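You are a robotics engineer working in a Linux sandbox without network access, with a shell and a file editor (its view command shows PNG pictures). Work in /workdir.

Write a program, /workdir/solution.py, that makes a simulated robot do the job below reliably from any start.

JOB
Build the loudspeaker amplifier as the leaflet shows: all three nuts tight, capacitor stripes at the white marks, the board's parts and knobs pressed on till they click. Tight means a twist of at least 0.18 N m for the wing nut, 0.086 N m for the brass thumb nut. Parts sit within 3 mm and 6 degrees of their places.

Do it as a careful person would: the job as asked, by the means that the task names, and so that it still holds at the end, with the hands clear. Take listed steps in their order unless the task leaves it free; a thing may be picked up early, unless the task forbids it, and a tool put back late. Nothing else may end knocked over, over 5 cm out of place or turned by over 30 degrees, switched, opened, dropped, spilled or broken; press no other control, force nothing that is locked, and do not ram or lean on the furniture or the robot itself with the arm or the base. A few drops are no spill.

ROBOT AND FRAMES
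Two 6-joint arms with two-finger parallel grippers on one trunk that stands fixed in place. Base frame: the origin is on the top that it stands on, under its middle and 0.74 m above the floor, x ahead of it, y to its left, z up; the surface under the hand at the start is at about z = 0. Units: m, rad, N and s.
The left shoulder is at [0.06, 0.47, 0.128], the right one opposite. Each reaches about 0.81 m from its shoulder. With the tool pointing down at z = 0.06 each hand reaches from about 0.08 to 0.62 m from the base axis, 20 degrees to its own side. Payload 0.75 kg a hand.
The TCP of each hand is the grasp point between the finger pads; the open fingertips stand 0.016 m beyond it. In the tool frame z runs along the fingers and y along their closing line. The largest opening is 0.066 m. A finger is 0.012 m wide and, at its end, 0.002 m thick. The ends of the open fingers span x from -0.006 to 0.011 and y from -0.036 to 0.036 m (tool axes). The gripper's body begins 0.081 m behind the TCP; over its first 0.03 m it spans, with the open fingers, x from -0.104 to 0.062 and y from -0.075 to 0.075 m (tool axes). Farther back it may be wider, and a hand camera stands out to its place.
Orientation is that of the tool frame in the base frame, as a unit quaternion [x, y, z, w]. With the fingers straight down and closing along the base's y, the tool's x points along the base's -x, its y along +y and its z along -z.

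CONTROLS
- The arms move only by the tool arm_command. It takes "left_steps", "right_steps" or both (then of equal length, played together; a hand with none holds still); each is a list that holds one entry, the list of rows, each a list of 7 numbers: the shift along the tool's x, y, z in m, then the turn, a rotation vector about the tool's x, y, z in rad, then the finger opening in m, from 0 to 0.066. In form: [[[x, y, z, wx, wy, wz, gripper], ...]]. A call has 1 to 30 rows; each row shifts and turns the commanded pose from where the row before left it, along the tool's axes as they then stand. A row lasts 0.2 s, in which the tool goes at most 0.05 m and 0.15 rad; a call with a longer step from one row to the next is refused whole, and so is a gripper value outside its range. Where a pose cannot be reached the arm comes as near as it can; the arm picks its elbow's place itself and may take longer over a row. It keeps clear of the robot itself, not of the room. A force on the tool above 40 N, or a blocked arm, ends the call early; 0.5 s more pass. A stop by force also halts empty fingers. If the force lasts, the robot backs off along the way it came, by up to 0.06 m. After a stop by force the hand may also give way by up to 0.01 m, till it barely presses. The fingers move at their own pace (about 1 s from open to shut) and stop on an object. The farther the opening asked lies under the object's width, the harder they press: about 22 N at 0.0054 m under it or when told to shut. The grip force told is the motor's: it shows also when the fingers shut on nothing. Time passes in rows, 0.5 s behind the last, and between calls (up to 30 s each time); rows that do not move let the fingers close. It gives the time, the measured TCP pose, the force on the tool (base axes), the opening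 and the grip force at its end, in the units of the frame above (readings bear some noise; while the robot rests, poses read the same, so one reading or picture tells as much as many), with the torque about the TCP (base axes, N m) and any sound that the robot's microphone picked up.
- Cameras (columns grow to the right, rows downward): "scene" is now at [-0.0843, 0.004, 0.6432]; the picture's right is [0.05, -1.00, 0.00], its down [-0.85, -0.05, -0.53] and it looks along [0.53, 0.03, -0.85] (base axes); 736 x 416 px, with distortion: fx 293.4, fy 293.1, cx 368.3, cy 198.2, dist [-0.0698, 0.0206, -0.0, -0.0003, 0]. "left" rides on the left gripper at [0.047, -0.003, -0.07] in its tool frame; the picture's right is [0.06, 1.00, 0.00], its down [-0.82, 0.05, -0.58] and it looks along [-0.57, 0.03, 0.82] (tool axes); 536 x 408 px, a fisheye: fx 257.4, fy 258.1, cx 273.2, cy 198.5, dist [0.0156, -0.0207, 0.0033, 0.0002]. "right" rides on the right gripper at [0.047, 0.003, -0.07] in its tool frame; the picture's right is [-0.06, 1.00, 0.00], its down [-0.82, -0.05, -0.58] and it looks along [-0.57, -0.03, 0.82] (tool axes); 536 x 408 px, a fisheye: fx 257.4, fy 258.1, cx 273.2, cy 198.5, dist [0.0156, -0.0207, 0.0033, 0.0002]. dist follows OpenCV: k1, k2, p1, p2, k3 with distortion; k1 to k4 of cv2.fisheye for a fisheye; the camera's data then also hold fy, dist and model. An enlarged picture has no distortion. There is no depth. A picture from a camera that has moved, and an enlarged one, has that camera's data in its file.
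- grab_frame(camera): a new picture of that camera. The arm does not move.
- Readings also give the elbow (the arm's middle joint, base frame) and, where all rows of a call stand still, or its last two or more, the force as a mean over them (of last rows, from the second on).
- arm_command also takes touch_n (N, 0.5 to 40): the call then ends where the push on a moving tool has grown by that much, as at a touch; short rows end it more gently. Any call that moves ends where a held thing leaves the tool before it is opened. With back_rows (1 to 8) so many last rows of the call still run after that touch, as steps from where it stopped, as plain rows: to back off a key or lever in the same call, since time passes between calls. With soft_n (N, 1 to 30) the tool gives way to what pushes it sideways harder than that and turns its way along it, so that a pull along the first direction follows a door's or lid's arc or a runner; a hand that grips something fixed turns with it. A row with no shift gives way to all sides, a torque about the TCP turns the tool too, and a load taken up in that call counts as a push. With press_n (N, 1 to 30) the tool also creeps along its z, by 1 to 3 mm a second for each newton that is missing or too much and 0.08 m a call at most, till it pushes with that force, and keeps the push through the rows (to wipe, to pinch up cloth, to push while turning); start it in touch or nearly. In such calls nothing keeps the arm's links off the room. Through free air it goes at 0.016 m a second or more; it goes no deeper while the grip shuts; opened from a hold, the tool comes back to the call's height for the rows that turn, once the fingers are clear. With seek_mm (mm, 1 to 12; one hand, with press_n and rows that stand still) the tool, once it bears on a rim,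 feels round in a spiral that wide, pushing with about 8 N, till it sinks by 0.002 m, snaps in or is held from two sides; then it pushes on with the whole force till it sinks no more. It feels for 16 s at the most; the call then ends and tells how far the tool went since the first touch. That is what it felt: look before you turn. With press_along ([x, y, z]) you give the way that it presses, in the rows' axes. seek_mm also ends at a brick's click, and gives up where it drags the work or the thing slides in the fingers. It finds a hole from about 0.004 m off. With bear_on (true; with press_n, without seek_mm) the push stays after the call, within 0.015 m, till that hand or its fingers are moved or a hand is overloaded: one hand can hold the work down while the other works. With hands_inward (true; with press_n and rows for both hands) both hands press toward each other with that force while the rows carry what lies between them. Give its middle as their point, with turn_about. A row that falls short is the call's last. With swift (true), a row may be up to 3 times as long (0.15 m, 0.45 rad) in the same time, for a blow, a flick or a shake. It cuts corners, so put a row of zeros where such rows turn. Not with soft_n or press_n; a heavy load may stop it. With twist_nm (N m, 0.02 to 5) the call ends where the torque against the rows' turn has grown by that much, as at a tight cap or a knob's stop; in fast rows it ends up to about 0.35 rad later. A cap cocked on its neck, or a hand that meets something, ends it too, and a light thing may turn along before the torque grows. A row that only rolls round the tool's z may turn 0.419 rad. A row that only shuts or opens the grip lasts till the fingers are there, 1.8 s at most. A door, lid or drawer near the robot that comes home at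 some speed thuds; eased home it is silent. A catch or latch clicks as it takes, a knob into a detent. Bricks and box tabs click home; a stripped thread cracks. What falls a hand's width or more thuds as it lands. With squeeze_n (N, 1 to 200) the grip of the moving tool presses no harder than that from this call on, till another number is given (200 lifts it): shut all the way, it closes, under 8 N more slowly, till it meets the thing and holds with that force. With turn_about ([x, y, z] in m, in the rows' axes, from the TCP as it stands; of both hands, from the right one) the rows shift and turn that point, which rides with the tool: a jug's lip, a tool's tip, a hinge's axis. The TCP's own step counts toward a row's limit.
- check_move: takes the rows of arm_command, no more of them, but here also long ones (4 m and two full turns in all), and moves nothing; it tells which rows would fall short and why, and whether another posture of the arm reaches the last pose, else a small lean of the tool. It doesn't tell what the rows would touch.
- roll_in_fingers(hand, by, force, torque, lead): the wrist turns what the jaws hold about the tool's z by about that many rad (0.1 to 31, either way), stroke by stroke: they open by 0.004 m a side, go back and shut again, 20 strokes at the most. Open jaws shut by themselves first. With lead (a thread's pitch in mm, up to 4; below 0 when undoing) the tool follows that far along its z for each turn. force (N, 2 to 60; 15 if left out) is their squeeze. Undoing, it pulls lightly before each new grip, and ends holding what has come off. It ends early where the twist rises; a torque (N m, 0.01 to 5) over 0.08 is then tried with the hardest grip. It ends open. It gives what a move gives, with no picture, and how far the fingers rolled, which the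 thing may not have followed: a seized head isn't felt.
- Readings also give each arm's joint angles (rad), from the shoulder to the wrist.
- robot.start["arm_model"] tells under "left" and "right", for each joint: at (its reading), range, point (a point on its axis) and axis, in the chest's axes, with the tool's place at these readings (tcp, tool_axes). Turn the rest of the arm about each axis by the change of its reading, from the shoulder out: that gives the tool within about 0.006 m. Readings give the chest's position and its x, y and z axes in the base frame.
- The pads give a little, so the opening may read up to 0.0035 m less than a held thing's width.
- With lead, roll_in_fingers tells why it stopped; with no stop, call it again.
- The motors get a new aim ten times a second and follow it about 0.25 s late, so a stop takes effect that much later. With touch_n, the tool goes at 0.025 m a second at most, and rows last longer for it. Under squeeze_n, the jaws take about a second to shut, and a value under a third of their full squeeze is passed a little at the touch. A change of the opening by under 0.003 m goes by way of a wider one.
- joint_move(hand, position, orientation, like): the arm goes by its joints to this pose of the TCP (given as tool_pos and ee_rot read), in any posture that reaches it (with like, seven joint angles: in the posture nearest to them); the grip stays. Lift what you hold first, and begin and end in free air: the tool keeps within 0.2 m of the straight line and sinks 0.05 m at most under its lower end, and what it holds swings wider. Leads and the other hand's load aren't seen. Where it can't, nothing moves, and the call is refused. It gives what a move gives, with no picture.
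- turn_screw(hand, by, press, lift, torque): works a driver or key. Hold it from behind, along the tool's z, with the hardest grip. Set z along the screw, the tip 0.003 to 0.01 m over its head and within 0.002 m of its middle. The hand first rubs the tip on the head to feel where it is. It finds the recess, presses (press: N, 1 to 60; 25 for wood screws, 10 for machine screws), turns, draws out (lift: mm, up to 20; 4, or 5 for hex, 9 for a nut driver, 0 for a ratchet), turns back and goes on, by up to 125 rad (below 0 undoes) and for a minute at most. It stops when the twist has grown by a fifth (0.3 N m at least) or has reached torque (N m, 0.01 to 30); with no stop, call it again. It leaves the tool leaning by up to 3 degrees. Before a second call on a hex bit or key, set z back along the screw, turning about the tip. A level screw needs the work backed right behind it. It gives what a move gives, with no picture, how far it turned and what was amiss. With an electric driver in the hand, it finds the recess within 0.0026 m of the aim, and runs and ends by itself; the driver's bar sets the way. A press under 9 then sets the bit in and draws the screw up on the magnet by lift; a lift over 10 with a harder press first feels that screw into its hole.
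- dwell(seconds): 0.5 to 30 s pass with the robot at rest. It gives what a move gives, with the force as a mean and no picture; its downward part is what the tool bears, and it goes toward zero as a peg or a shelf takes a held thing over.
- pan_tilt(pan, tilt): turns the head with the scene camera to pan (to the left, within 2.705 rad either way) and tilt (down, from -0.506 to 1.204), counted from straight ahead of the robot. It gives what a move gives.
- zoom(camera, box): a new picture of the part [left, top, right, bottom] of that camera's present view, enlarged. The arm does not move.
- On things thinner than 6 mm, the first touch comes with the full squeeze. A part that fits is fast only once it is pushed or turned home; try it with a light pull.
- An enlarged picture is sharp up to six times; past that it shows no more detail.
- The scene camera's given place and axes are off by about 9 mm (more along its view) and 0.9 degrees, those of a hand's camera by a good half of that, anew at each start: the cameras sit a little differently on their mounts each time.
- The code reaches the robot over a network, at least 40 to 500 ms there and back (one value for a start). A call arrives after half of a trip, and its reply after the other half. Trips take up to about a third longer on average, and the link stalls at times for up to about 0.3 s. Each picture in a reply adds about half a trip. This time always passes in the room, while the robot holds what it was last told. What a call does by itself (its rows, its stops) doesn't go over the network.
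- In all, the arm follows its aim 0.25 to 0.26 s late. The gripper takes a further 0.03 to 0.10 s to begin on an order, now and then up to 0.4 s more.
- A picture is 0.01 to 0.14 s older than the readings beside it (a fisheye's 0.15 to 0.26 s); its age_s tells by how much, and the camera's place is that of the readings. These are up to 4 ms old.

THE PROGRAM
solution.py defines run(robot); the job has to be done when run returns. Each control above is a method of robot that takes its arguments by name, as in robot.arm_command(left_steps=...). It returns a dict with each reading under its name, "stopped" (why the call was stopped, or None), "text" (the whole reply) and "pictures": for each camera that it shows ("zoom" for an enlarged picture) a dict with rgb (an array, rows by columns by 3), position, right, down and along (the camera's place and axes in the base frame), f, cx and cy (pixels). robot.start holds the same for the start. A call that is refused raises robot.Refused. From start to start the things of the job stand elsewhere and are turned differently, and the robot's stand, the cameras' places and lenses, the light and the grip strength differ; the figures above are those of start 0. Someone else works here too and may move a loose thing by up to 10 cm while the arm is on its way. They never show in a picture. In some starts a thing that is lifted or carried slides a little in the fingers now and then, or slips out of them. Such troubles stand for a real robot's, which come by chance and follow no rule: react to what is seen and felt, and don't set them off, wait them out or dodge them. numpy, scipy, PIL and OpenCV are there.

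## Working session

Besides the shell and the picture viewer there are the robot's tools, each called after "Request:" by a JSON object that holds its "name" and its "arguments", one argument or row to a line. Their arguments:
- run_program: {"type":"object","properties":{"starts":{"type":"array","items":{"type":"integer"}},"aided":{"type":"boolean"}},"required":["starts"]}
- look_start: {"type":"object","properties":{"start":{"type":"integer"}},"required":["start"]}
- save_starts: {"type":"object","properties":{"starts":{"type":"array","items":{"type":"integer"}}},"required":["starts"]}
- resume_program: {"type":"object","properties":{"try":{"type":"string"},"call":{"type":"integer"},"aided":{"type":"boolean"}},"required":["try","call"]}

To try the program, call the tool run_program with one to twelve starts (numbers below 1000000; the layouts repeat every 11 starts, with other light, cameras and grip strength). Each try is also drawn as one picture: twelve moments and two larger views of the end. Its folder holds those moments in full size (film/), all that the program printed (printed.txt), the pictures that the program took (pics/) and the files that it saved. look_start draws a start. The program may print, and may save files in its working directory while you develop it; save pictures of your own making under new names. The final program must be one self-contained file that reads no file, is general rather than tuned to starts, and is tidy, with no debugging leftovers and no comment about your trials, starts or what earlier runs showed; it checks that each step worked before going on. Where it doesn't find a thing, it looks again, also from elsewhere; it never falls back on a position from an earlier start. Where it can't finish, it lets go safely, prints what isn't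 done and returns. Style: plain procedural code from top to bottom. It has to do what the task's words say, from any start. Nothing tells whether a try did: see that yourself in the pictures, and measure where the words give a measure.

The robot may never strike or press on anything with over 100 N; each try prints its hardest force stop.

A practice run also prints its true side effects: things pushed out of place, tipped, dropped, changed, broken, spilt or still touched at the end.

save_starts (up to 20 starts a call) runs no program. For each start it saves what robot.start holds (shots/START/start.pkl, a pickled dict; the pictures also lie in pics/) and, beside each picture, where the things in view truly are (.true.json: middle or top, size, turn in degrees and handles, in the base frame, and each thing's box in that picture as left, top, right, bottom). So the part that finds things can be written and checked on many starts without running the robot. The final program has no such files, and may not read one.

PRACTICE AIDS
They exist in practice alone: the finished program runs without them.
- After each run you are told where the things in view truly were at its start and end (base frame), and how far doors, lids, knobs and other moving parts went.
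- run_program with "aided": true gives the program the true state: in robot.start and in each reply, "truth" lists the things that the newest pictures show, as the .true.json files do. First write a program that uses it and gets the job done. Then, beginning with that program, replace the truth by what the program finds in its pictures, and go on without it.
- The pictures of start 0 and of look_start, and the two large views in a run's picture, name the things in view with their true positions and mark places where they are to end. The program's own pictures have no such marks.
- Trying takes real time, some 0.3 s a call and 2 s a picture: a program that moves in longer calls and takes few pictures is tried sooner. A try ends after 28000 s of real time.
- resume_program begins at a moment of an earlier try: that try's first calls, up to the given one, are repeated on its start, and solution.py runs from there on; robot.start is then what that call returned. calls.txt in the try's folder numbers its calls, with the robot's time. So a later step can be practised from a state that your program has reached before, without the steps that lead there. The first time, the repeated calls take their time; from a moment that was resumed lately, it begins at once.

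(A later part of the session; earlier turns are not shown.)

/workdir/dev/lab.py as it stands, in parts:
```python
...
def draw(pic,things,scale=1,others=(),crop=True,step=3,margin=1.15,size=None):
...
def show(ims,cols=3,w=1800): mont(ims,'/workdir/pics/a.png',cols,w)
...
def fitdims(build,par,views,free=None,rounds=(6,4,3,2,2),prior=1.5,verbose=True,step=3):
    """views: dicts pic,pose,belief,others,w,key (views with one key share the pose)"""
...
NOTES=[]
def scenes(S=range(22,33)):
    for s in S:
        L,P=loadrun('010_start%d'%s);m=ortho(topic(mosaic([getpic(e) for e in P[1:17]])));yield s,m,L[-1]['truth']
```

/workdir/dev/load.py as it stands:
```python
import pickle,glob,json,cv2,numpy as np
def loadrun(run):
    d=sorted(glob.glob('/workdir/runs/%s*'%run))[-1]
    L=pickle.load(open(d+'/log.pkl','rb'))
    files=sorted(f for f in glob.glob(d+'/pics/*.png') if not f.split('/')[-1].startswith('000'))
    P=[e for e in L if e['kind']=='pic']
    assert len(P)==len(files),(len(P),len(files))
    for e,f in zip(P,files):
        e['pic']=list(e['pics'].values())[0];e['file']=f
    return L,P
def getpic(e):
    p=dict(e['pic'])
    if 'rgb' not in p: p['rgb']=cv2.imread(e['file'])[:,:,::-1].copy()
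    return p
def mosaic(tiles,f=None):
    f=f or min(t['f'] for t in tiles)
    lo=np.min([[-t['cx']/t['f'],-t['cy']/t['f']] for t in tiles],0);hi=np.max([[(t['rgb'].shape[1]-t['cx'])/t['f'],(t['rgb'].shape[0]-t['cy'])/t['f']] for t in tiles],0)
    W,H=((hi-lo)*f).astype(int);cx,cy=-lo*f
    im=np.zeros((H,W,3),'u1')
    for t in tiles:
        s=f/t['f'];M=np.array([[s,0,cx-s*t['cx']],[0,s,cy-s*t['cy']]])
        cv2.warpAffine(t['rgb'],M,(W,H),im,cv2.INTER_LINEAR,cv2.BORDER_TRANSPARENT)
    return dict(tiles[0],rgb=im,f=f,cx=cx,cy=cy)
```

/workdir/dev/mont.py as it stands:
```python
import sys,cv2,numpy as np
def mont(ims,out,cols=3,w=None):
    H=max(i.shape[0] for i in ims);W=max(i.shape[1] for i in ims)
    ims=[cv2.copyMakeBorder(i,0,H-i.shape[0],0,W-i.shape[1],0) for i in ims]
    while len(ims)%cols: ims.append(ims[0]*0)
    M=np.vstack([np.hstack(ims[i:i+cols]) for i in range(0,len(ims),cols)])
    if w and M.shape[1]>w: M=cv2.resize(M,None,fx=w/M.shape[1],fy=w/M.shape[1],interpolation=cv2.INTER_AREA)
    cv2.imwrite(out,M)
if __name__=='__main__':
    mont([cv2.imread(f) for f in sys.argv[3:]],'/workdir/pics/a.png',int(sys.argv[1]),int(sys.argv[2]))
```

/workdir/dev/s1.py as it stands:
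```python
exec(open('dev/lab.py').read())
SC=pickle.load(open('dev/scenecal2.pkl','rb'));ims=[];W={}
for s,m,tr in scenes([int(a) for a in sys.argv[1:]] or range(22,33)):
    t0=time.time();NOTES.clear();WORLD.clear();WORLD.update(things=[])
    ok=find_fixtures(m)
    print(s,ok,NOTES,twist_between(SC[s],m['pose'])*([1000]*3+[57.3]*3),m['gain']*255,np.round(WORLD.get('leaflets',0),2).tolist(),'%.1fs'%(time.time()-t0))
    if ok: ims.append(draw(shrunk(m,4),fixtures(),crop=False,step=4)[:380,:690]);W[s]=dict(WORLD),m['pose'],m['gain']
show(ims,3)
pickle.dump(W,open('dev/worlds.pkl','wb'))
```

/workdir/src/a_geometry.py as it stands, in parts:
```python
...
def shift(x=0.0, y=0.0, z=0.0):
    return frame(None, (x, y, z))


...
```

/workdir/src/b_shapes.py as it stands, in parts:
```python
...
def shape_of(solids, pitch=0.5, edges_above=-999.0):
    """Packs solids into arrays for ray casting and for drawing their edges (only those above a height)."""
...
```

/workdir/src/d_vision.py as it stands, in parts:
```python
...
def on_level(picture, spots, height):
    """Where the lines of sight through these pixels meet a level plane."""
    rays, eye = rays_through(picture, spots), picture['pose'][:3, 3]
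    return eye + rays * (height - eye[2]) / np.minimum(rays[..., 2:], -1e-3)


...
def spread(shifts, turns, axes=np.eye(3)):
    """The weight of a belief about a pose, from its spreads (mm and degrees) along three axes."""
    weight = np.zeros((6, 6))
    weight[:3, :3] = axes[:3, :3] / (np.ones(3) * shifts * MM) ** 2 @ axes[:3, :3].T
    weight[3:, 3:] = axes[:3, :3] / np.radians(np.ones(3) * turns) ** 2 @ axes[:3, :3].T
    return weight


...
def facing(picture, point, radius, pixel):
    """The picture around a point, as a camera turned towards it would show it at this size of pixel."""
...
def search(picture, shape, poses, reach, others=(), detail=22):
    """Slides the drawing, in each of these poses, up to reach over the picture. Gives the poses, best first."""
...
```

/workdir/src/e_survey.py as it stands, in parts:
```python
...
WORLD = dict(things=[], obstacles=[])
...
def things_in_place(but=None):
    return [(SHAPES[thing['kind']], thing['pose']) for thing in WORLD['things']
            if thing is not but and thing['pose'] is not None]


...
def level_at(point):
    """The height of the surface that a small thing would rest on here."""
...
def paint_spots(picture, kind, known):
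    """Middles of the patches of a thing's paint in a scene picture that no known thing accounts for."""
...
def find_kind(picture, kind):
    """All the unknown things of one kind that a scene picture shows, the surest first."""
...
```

```bash
cd /workdir && sed -i 's/mean(1) > 0.15) \& (x > far)/mean(1) > 0.5) \& (x > far)/' src/e_survey.py && python3 dev/s1.py | cut -c1-3,150-260 && cat > dev/s4.py <<'EOF'
exec(open('dev/lab.py').read())
W=pickle.load(open('dev/worlds.pkl','rb'));ims=[];OUT={}
for s,m,tr in scenes([int(a) for a in sys.argv[1:]] or range(22,33)):
    WORLD.clear();WORLD.update(W[s][0]);WORLD['things']=[];m['pose'],m['gain']=W[s][1:];t0=time.time();o=[]
    for kind in PARTS:
        NOTES.clear();f=find_kind(m,kind);n=PARTS[kind][0]
        for one in f[:n]: WORLD['things'].append(dict(kind=kind,pose=one['pose'],done=False))
        sc=sorted(NOTES[-1][2],reverse=True)
        o.append('%s%s %s|%s/%d'%('' if len(f)>=n else '!!',kind[:6],sc[:n],sc[n:n+1],len(sc)))
    print(s,'%.0fs'%(time.time()-t0),' '.join(o).replace(' ',' ').replace('0.','.').replace(', ',','))
    OUT[s]=WORLD['things']
    for t in WORLD['things']:
        im=draw(m,[(SHAPES[t['kind']],t['pose'])],size=90,others=things_in_place(t),step=6,margin=1.3);ims.append(im)
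    while len(ims)%20: ims.append(ims[0]*0)
show(ims,20,1900);pickle.dump(OUT,open('dev/things.pkl','wb'))
EOF
python3 dev/s4.py
```

```text
22 52 1.122] [[0.53, -0.08, 0.35], [0.5, -0.83, -0.4]] 6.4s
23 49 1.199 1.062] [[0.5, -0.23, 0.21], [0.49, -0.82, -0.39]] 5.4s
24 11 0.911] [[0.54, -0.17, 0.27], [0.52, -0.82, -0.39]] 4.9s
25 74] [[0.51, -0.14, 0.29], [0.51, -0.82, -0.38]] 4.2s
26 89 1.15 ] [[0.5, -0.11, 0.32], [0.51, -0.77, -0.34]] 5.5s
27 54 0.954] [[0.53, -0.15, 0.29], [0.51, -0.81, -0.38]] 7.4s
28 11 0.905 0.935] [[0.53, -0.27, 0.17], [0.5, -0.84, -0.4]] 9.8s
29 7 1.113] [[0.54, -0.17, 0.26], [0.52, -0.82, -0.39]] 7.0s
30 4 ] [[0.53, -0.22, 0.21], [0.51, -0.82, -0.39]] 7.2s
31 9 1.087] [[0.51, -0.14, 0.3], [0.52, -0.72, -0.28]] 6.6s
32 62] [[0.51, -0.11, 0.32], [0.51, -0.82, -0.39]] 7.3s
22 26s board [.77]|[]/1 transf [.53]|[]/1 capaci [.79,.53]|[]/2 card [.72]|[.09]/2 fuse [.86]|[.19]/3 thumb  [.78,.75]|[]/2 red kn [.44]|[]/1 pad [.87]|[.19]/10 sink [.92]|[.76]/13 black  [.59,.55]|[.54]/17 disc [.74]|[.2]/5 spacer [.92,.84,.81,.71]|[.61]/8 wing n [.74]|[.42]/8
23 27s board [.71]|[]/1 transf [.43]|[]/1 capaci [.71,.56]|[]/2 card [.74]|[.24]/2 fuse [.75]|[.16]/2 thumb  [.8,.78]|[]/2 red kn [.46]|[]/1 pad [.8]|[.49]/11 sink [.92]|[.52]/15 black  [.61,.55]|[.55]/15 disc [.64]|[.21]/5 spacer [.8,.79,.74,.72]|[.45]/7 wing n [.78]|[.78]/9
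24 23s board [.76]|[]/1 transf [.6]|[]/1 capaci [.75,.69]|[]/2 card [.68]|[]/1 fuse [.78]|[.18]/3 thumb  [.79,.78]|[]/2 red kn [.46]|[]/1 pad [.89]|[.28]/9 sink [.85]|[.65]/12 black  [.59,.56]|[.55]/16 disc [.73]|[.21]/7 spacer [.87,.77,.76,.75]|[.49]/8 wing n [.7]|[.39]/8
25 24s board [.8]|[]/1 transf [.59]|[]/1 capaci [.55,.55]|[]/2 card [.79]|[.07]/2 fuse [.77]|[.19]/2 thumb  [.8,.77]|[]/2 red kn [.48]|[]/1 pad [.86]|[.58]/10 sink [.9]|[.72]/13 black  [.86,.64]|[.55]/16 disc [.68]|[.22]/6 spacer [.87,.83,.82,.77]|[.43]/9 wing n [.6]|[.4]/10
26 22s board [.77]|[]/1 !!transf [.41]|[]/1 capaci [.8,.79]|[]/2 card [.67]|[.1]/2 fuse [.77]|[.2]/4 thumb  [.84,.82]|[.13]/3 !!red kn [.41]|[]/1 pad [.86]|[.33]/11 sink [.92]|[.62]/12 black  [.54,.53]|[.52]/14 disc [.79]|[.2]/3 spacer [.88,.87,.85,.8]|[.53]/9 wing n [.75]|[.75]/11
27 32s board [.57]|[]/1 !!transf [.4]|[]/1 capaci [.65,.56]|[]/2 card [.69]|[.09]/2 fuse [.81]|[.17]/4 thumb  [.82,.77]|[.19]/3 red kn [.44]|[]/1 pad [.88]|[.24]/12 sink [.69]|[.62]/20 black  [.63,.56]|[.55]/20 disc [.75]|[.19]/6 spacer [.99,.79,.77,.75]|[.5]/7 wing n [.58]|[.36]/6
28 33s board [.76]|[]/1 !!transf [.22]|[]/1 capaci [.75,.7]|[]/2 card [.61]|[.07]/2 fuse [.76]|[.2]/4 thumb  [.86,.83]|[.13]/3 !!red kn [.41]|[]/1 pad [.84]|[.49]/13 sink [.89]|[.7]/19 black  [.77,.6]|[.57]/18 disc [.78]|[.2]/6 spacer [.88,.82,.74,.74]|[.48]/9 wing n [.53]|[.41]/8
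29 30s board [.79]|[]/1 !!transf [.41]|[]/1 capaci [.53,.49]|[]/2 card [.53]|[.1]/2 fuse [.78]|[.15]/2 thumb  [.83,.77]|[]/2 !!red kn [.41]|[]/1 pad [.83]|[.5]/12 sink [.61]|[.47]/17 black  [.62,.55]|[.53]/16 disc [.68]|[.21]/7 spacer [.83,.8,.8,.69]|[.43]/9 wing n [.57]|[.38]/7
30 28s board [.76]|[]/1 transf [.5]|[]/1 capaci [.78,.48]|[]/2 card [.66]|[.17]/2 fuse [.67]|[.15]/3 thumb  [.83,.73]|[]/2 red kn [.56]|[]/1 pad [.86]|[.28]/9 sink [.92]|[.65]/15 black  [.79,.69]|[.59]/20 disc [.76]|[.21]/7 spacer [.78,.7,.7,.66]|[.4]/7 wing n [.74]|[.39]/9
31 25s board [.77]|[]/1 transf [.59]|[]/1 capaci [.6,.53]|[]/2 card [.69]|[.08]/2 fuse [.81]|[.16]/3 thumb  [.79,.75]|[]/2 red kn [.46]|[]/1 pad [.57]|[.53]/11 sink [.92]|[.9]/13 black  [.56,.54]|[.53]/14 disc [.57]|[.19]/5 spacer [.84,.78,.72,.68]|[.51]/9 wing n [.56]|[.38]/9
32 30s board [.82]|[]/1 transf [.51]|[]/1 capaci [.58,.55]|[]/2 card [.6]|[.09]/2 fuse [.72]|[]/1 thumb  [.78,.71]|[]/2 !!red kn [.4]|[]/1 pad [.83]|[.5]/9 sink [.92]|[.78]/17 black  [.85,.57]|[.57]/19 disc [.73]|[.18]/7 spacer [.83,.82,.82,.77]|[.42]/9 wing n [.55]|[.38]/10
```

View /workdir/pics/a.png

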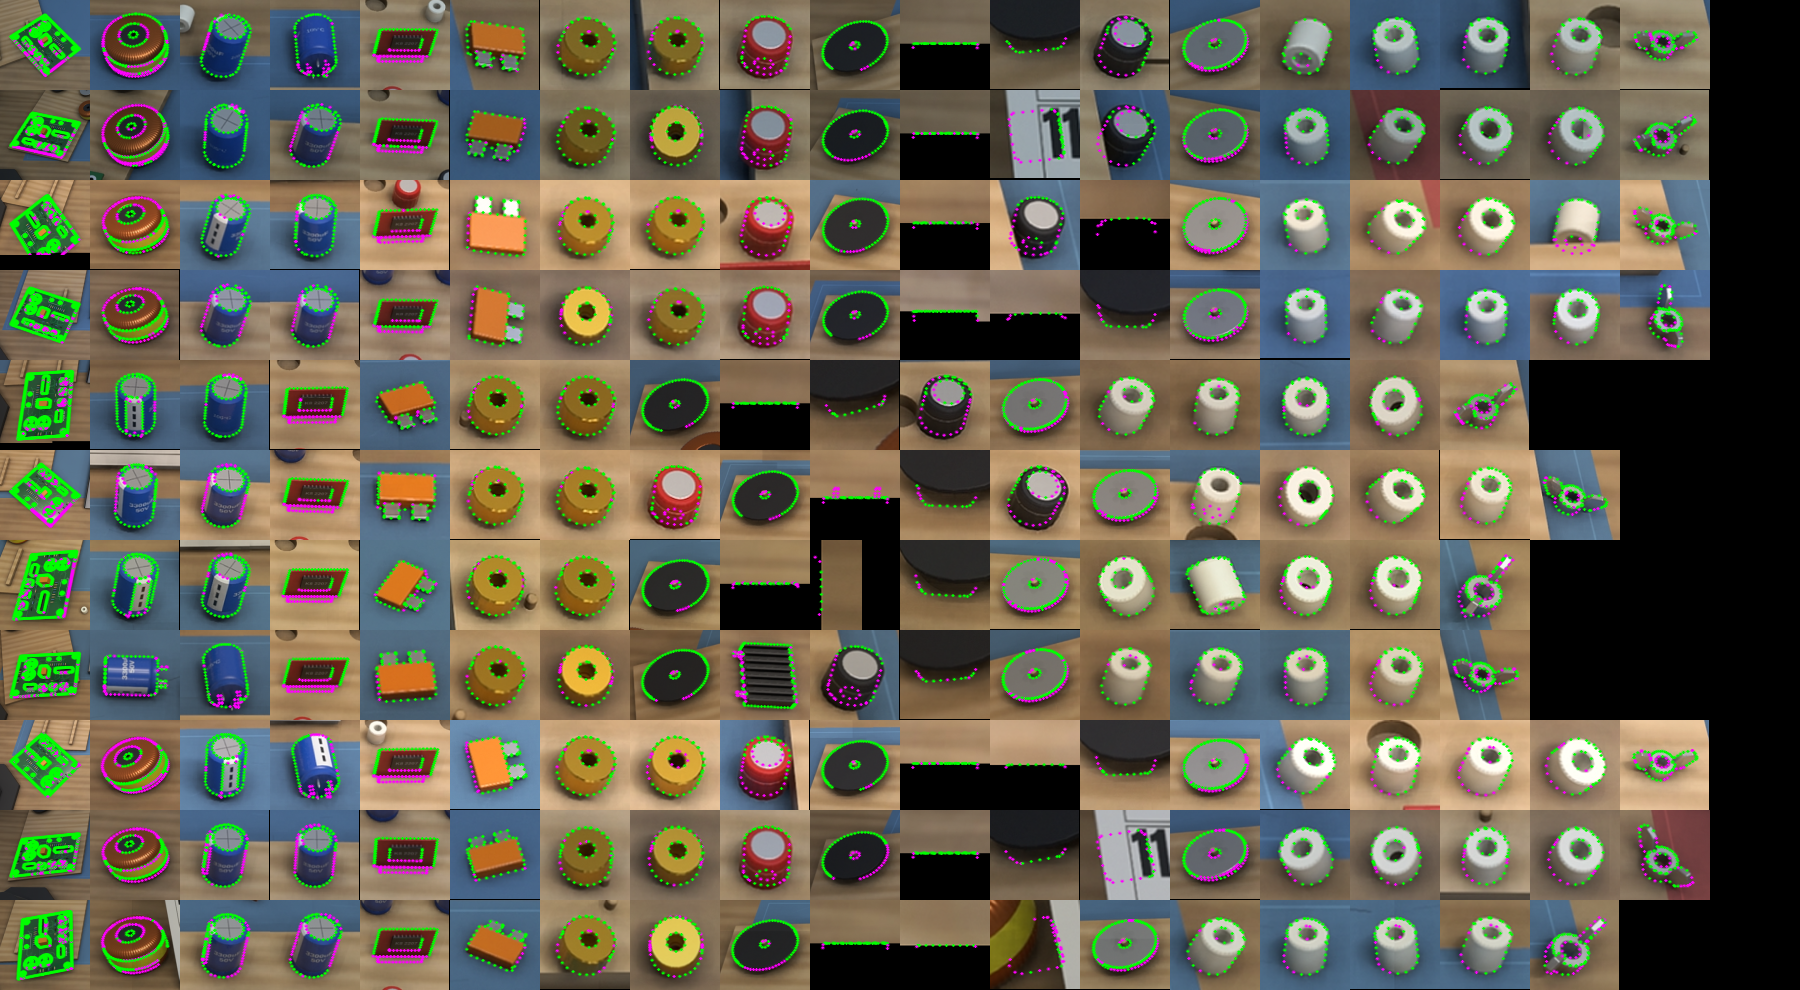

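```bash
cd /workdir && cat dev/pk.py && sed -n 1,49p dev/m7.py | cut -c1-220 && python3 - <<'EOF'
import pickle
L=pickle.load(open('/workdir/runs/009_start0/log.pkl','rb'))
print([e['tag'] for e in L if e['kind']=='pic'])
EOF
```

```text
import sys,glob,pickle,cv2;sys.path.insert(0,'/workdir/dev');from mont import mont
L=pickle.load(open(sorted(glob.glob('/workdir/runs/%s*/log.pkl'%sys.argv[1]))[-1],'rb'))
P={e['tag']:list(e['pics'].values())[0] for e in L if e['kind']=='pic'}
ims=[]
for t in sys.argv[4:]:
    if t in P: im=P[t]['rgb'][:,:,::-1].copy();cv2.putText(im,t,(5,20),0,0.7,(0,255,255),2);ims.append(im)
mont(ims,'/workdir/pics/a.png',int(sys.argv[2]),int(sys.argv[3]))
import sys;B=sys.argv[1:];sys.argv=sys.argv[:1];exec(open('dev/m3.py').read())
def polar(r,a,z): return (r*np.cos(np.radians(a)),r*np.sin(np.radians(a)),z)
def cap(p):
    S=[rod('blue',0,0,p['D'],p['c'],p['H']-p['c']),rod('blue',0,0,p['D']-2*p['c'],0,p['H']),rod('grey',0,0,p['d'],p['H'],p['H']+0.05)]
    for a,b in((180-p['sa'],180),(180,180+p['sa'])):
        R=p['D']/2+0.28;r=p['d']/2+0.1
        S.append(block('white',[polar(r,a,3.5),polar(R,a,3.5),polar(R,b,3.5),polar(r,b,3.5)],[polar(r,a,p['H']+.5),polar(R,a,p['H']-.7),polar(R,b,p['H']-.7),polar(r,b,p['H']+.5)]))
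    S+=[rod('metal',x,y,p['pd'],-p['pl'],0) for x,y in((5,0),(-5,3.3),(-5,-3.3))]
    return shape_of(S,0.4)
def spacer(p): return shape_of([rod('white',0,0,p['D'],0,p['H']),rod('side',0,0,p['d'],p['H'],p['H']+.05),rod('side',0,0,p['d'],0,-.05)],0.3)
def nut(p): return shape_of([rod('brass',0,0,p['D'],p['h'],p['H']),rod('brass',0,0,p['C'],0,p['h']),rod('shade',0,0,p['d'],p['H'],p['H']+.05)],0.3)
def knob(p,c='red'): return shape_of([rod(c,0,0,p['D'],0,p['H']-p['c']),rod(c,0,0,p['D']-2*p['c'],p['H']-p['c'],p['H']),rod('grey',0,0,p['d'],p['H'],p['H']+.05)],0.3)
def wing(p):
    S=[rod('metal',0,0,p['D'],0,p['H']),rod('shade',0,0,p['d'],p['H'],p['H']+.05)]
    for s in(-1,1):
        q=[(p['x%d'%i],p['z%d'%i]) for i in range(4)]
        S.append(block('metal',[(s*x,-p['t']/2,z) for x,z in q],[(s*x,p['t']/2,z) for x,z in q]))
    return shape_of(S,0.3)
def sink(p): return shape_of([box('black',0,0,p['L'],p['c'],0,p['H'])]+[box('black',i*(p['L']-p['f'])/6,0,p['f'],p['W'],0,p['H']) for i in range(-3,4)]+[rod('metal',s*p['px'],0,p['pd'],-p['pl'],0) for s in(-1,1)],0.5)
def fuse(p): return shape_of([box('orange',0,0,p['L'],p['W'],0,p['H'])]+[box('metal',s*p['bx'],0,p['bw'],0.8,-p['bl'],0) for s in(-1,1)],0.3)
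def card(p): return shape_of([box('red',0,0,p['L'],p['W'],0,p['H']),box('shade',0,0,p['cl'],p['cw'],p['c0'],p['c1'])],0.5)
def trafo(p): return shape_of([rod('copper',0,0,p['D'],p['a'],30-p['a']),rod('copper',0,0,p['D2'],p['b'],30-p['b']),rod('copper',0,0,p['D3'],0,30),rod('yellow',0,0,p['D']+.3,p['y0'],p['y1']),rod('black',0,0,p['d'],30,30.
def disc(p,c='grey'): return shape_of([rod(c,0,0,p['D'],0,p['H']),rod('side',0,0,p['d'],p['H'],p['H']+.05)],0.7)
K=dict(cap=(cap,dict(D=22,H=30,c=1,d=16.6,sa=25,pd=1.6,pl=5.5)),spacer=(spacer,dict(D=12,H=12,d=5)),nut=(nut,dict(D=16,H=13,h=4,C=10,d=5.5)),knob=(knob,dict(D=16,H=16,c=1,d=11)),
 wing=(wing,dict(D=13,H=8,d=7,t=2.6,x0=5,z0=1,x1=16,z1=9,x2=14,z2=17,x3=6,z3=11)),sink=(sink,dict(L=36,W=14,H=30,c=3,f=1.6,px=12.7,pd=2.4,pl=5.5)),fuse=(fuse,dict(L=19,W=5,H=12,bx=4.6,bw=5.2,bl=6.5)),
 card=(card,dict(L=38,W=1.6,H=28,cl=20,cw=6,c0=9,c1=21)),trafo=(trafo,dict(D=57.5,D2=53,D3=44,a=8,b=3,y0=9,y1=21,d=27,h=8)),disc=(disc,dict(D=44,H=3,d=8)),pad=(lambda p:disc(p,'black'),dict(D=56,H=3,d=8)))
L,P=loadrun('009');E={e['tag']:e for e in P}
MT={}
for h,t in(('right','fz0.066'),('left','relay')):
    e=E[t];p=ortho(topic(getpic(e)));p['pose']=inv(rdpose(e['read'],h))@p['pose']
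    r=fit(p,fingers(0.0659),np.eye(4),spread(4,0.3),spans=(40,30,20,10,5,3,2));MT[h]=inv(r['pose'])@p['pose']
def view(t):
    e=E[t];h=e['cam'];p=ortho(topic(getpic(e)));T=rdpose(e['read'],h);p['pose']=T@MT[h];return p,[(fingers(0.066),T)]
def up(x,y,z,n=1,per=360): return [shift(x,y,z)@about_z(a) for a in np.arange(n)*np.radians(per)/n]
def ly(x,y,z,hh,n=24,rolls=(0,)): return [shift(x,y,z)@about_z(a)@about_x(np.pi/2)@shift(0,0,-hh)@about_z(r) for a in np.arange(n)*2*np.pi/n for r in rolls]
J=dict(cap=[(t,ly(.465,-.152,.011,.012,24,np.arange(6)*1.05)) for t in('capl0','capl1','spacer1')]+[(t,up(.493,-.21,.006,24)) for t in('capu0','capu1')],
 spacer=[(t,up(.398,-.182,.014)) for t in('spacer0','spacer1','card0','card1')]+[('capu0',ly(.53,-.193,.006,.006))],nut=[(t,up(.275,-.195,.014)) for t in('nut0','nut1')],knob=[(t,up(.32,-.143,.014)) for t in('knob0','kno
 wing=[(t,up(.305,-.262,.014,18,180)) for t in('wing0','wing1','sink1')],sink=[(t,ly(.163,-.329,.007,.012)) for t in('sink0','sink1')],fuse=[(t,ly(.361,-.316,.0025,.003)) for t in('fuse0','fuse1')],
 card=[(t,up(.365,-.156,.014,18,180)) for t in('card0','card1','knob1','nut1')],trafo=[('trafo',up(.454,.132,0))],disc=[('disc',up(.412,.34,.02))],pad=[('pad',up(.374,.428,.02))])
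if B:
  ims=[]
  for k in (K if B==['all'] else B):
    f,par=K[k];sh=f(par);V=[]
    for t,Ts in J[k]:
        p,oth=view(t);c=search(p,sh,Ts,0.03,oth)
        r=max((fit(p,sh,T,spread(10,4),oth,spans=(16,10,6,4,3)) for T in c[:3]),key=lambda r:r['score']);V.append(dict(pic=p,pose=r['pose'],belief=spread(10,4),others=oth))
    print(k,end=' ');par=fitdims(f,par,V,[q for q in par if q not in('D','L')],rounds=(6,5,4,3,2,2),prior=1)
    ims+=[draw(v['pic'],[(f(par),v['pose'])],size=300,others=v['others'],step=4) for v in V]
  show(ims,6)
['f0.066', 'fz0.066', 'f0.03', 'fz0.03', 'f0.012', 'fz0.012', 'f0', 'fz0', 'grip', 'capl0', 'capl1', 'capu0', 'capu1', 'card0', 'card1', 'knob0', 'knob1', 'nut0', 'nut1', 'wing0', 'wing1', 'spacer0', 'spacer1', 'fuse0', 'fuse1', 'sink1', 'sink0', 'bolt', 'stud', 'trafo', 'disc', 'pad', 'relay']
```

```bash
cd /workdir && python3 dev/pk.py 009 4 1800 knob0 knob1 trafo sink0 wing0 capl0 bolt relay
```

```text
(no output)
```

View /workdir/pics/a.png

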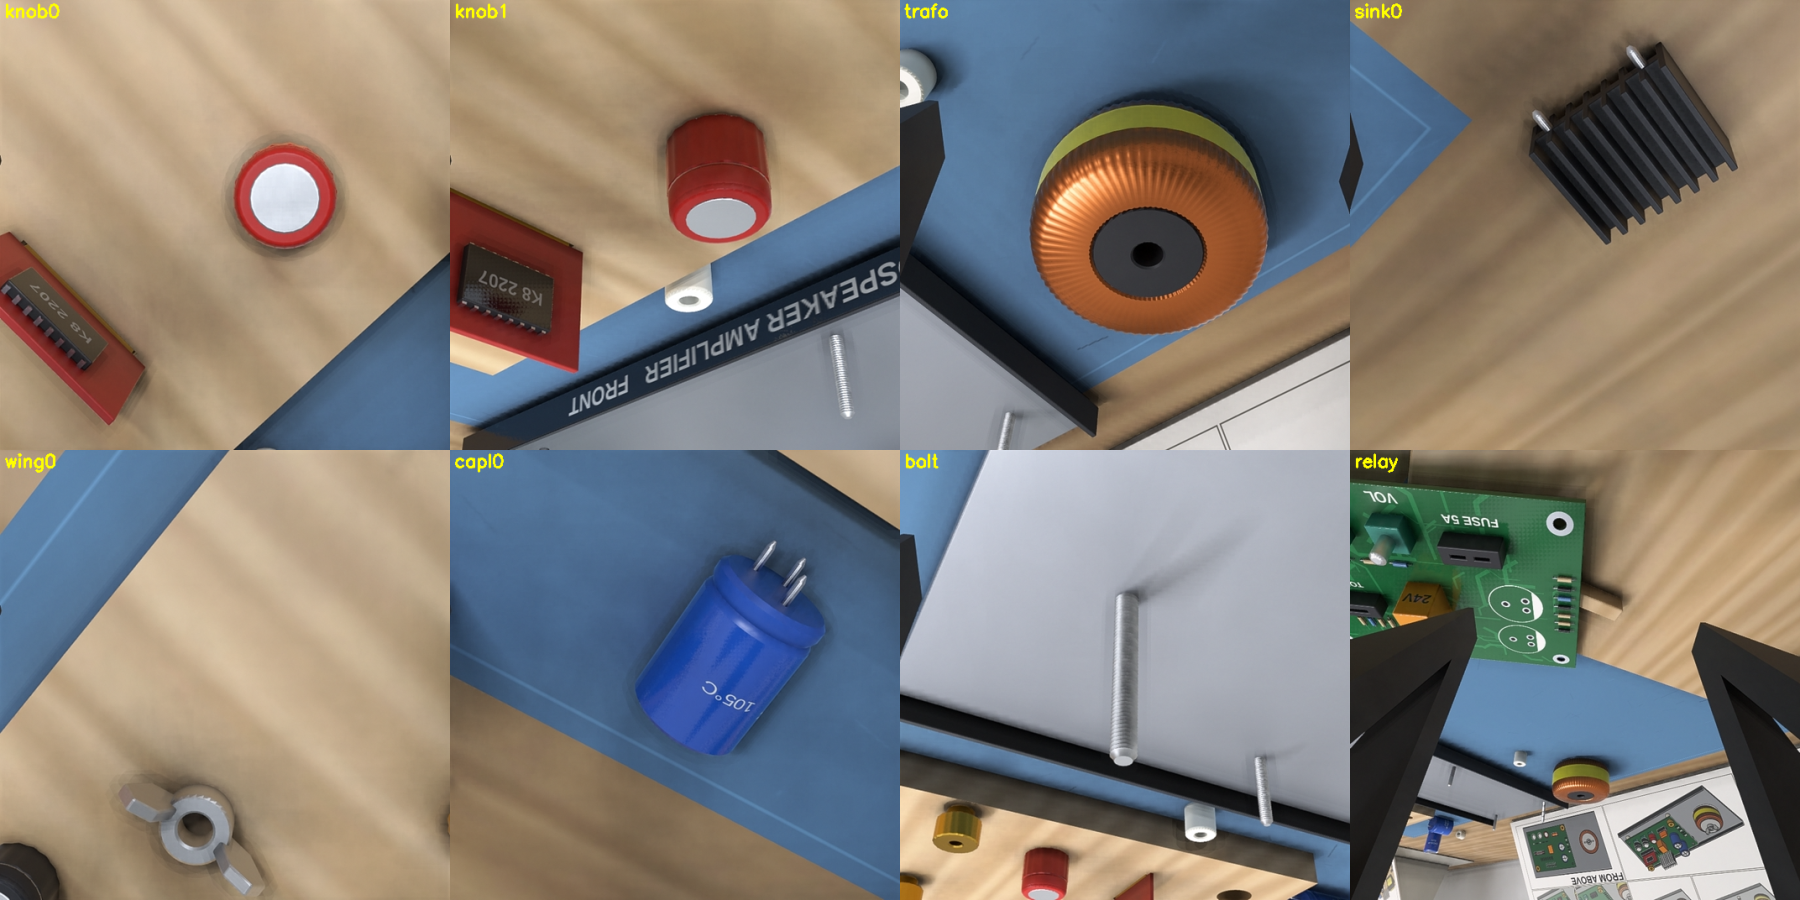

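```bash
cd /workdir && cat > dev/s5.py <<'EOF'
exec(open('dev/lab.py').read())
W=pickle.load(open('dev/worlds.pkl','rb'));TH=pickle.load(open('dev/things.pkl','rb'));ims=[]
for s,m,tr in scenes([22,24]):
    WORLD.clear();WORLD.update(W[s][0]);m['pose'],m['gain']=W[s][1:]
    for t in TH[s]:
        if t['kind'] in('red knob','transformer','capacitor'):
            ims.append(draw(m,[(SHAPES[t['kind']],t['pose'])],size=400,step=2,margin=1.3));print(t['kind'],t['pose'][:3,3],t['pose'][:3,2])
show(ims,4,1900)
EOF
python3 dev/s5.py
```

```text
transformer [ 0.45   0.123 -0.   ] [-0.038 -0.     0.999]
capacitor [ 0.487 -0.22   0.006] [-0.005  0.003  1.   ]
capacitor [ 0.446 -0.161  0.011] [ 1.    -0.028 -0.001]
red knob [ 0.306 -0.15   0.022] [ 0.975 -0.224 -0.006]
transformer [ 0.56   0.373 -0.   ] [0.011 0.007 1.   ]
capacitor [ 0.472 -0.217  0.006] [-0.005  0.005  1.   ]
capacitor [ 0.482 -0.062  0.006] [-0.006  0.001  1.   ]
red knob [ 0.383 -0.148  0.014] [-0.004 -0.006  1.   ]
```

View /workdir/pics/a.png

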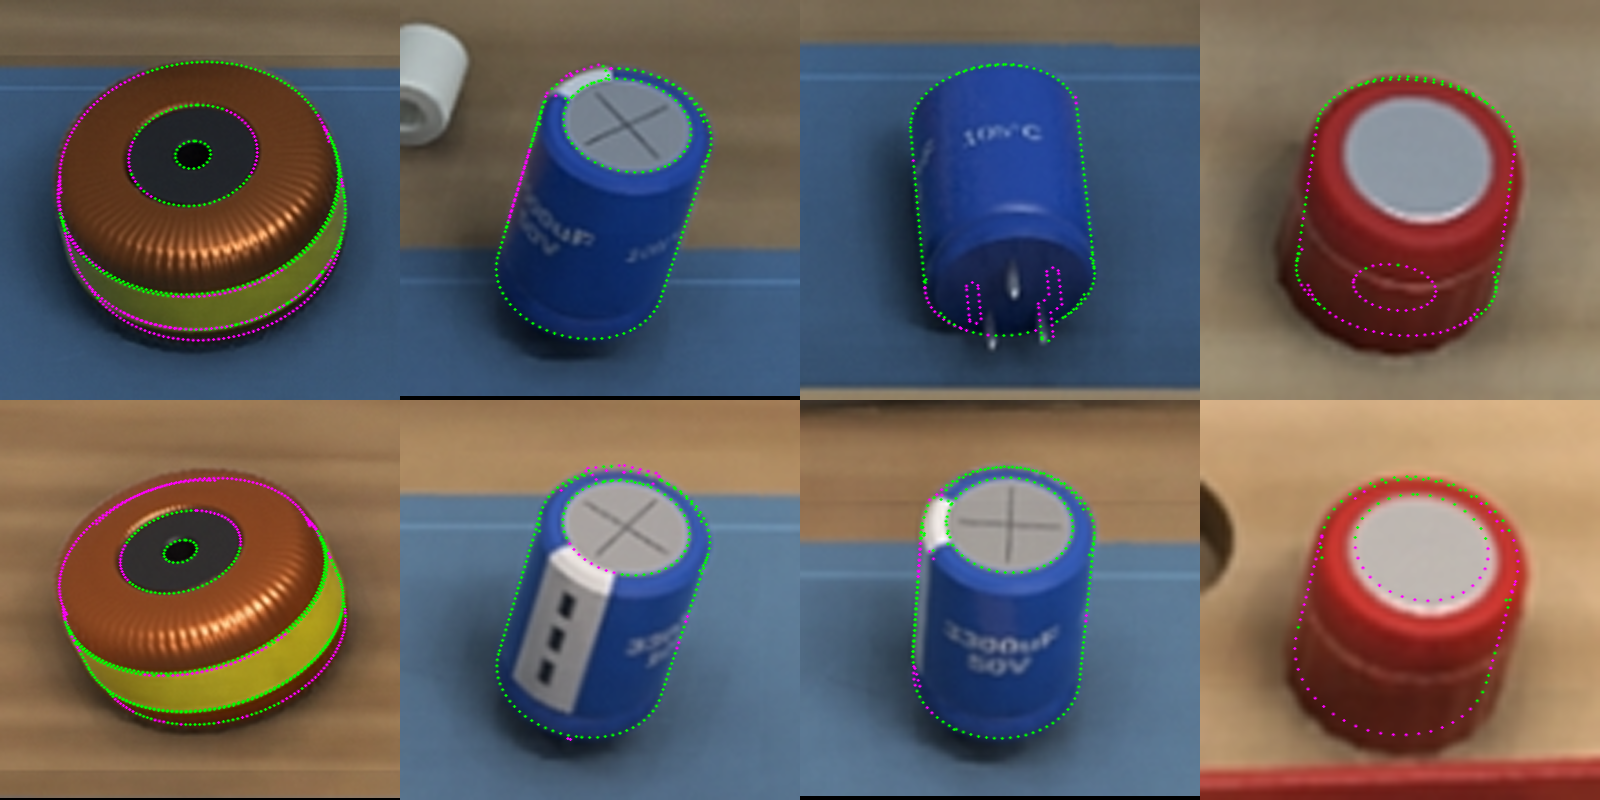

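```bash
cd /workdir && cat > dev/s6.py <<'EOF'
exec(open('dev/lab.py').read())
W=pickle.load(open('dev/worlds.pkl','rb'));TH=pickle.load(open('dev/things.pkl','rb'));ims=[]
def knob(p,c='red'): return shape_of([rod(c,0,0,p['D'],p['b'],p['H']-p['c']),rod(c,0,0,p['D']-2*p['b'],0,p['b']),rod(c,0,0,p['D']-2*p['c'],p['H']-p['c'],p['H']),rod('grey',0,0,p['d'],p['H'],p['H']+.05)],0.37)
def trafo(p):
    S=[rod('copper',0,0,p['D']-2*p['rr']*(1-np.cos(a)),p['rz']*(1-np.sin(a)),p['H']-p['rz']*(1-np.sin(a))) for a in np.radians([8,26,44,62,80])]
    return shape_of(S+[rod('yellow',0,0,p['D']+p['t'],p['y0'],p['y1']),rod('black',0,0,p['d'],p['H']-.1,p['H']),rod('shade',0,0,p['h'],p['H'],p['H']+.05)],0.7)
V={'red knob':[],'transformer':[]}
for s,m,tr in scenes():
    WORLD.clear();WORLD.update(W[s][0]);m['pose'],m['gain']=W[s][1:];WORLD['things']=[]
    for k in V:
        sp=paint_spots(m,k,[(SHAPES[t['kind']],t['pose']) for t in TH[s] if t['kind'] in('card','board','fuse')])
        for q in sp:
            sh=knob(dict(D=18,H=18,b=.5,c=1,d=12.5)) if k=='red knob' else SHAPES[k]
            pt=on_level(m,q,.02);lv=level_at(pt);pt=on_level(m,q,lv+.012)
            T=search(m,sh,[shift(*pt[:2],lv)],0.015)[0];v=facing(m,T[:3,3],sh['size']*2.2,0.0004)
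            r=fit(v,sh,T,spread((5,5,.3),.3),spans=(6,4,3))
            if r['score']>0.35: V[k].append(dict(pic=v,pose=r['pose'],belief=spread((5,5,.3),.3),exp=T))
print({k:len(v) for k,v in V.items()})
p=fitdims(knob,dict(D=18,H=18,b=.5,c=1,d=12.5),V['red knob'],rounds=(5,4,3,2,2));ims+=[draw(v['pic'],[(knob(p),v['pose'])],size=300,step=2) for v in V['red knob'][:6]]
p=fitdims(trafo,dict(D=57.5,H=30,rr=8,rz=8,t=.5,y0=9.5,y1=20.5,d=26.2,h=7.2),V['transformer'],rounds=(5,4,3,2,2,2),prior=3);ims+=[draw(v['pic'],[(trafo(p),v['pose'])],size=300,step=2) for v in V['transformer'][:6]]
show(ims,6,1900)
EOF
python3 dev/s6.py
```

```text
{'red knob': 11, 'transformer': 11}
D=17.59(0.06) H=17.22(0.94) b=1.34(0.97) c=0.72(0.06) d=11.82(0.05) | score 0.84
D=58.50(0.05) H=30.02(0.08) rr=3.23(0.07) rz=9.77(0.06) t=0.04(0.07) y0=9.68(0.08) y1=21.67(0.08) d=27.22(0.06) h=7.49(0.09) | score 0.71
```

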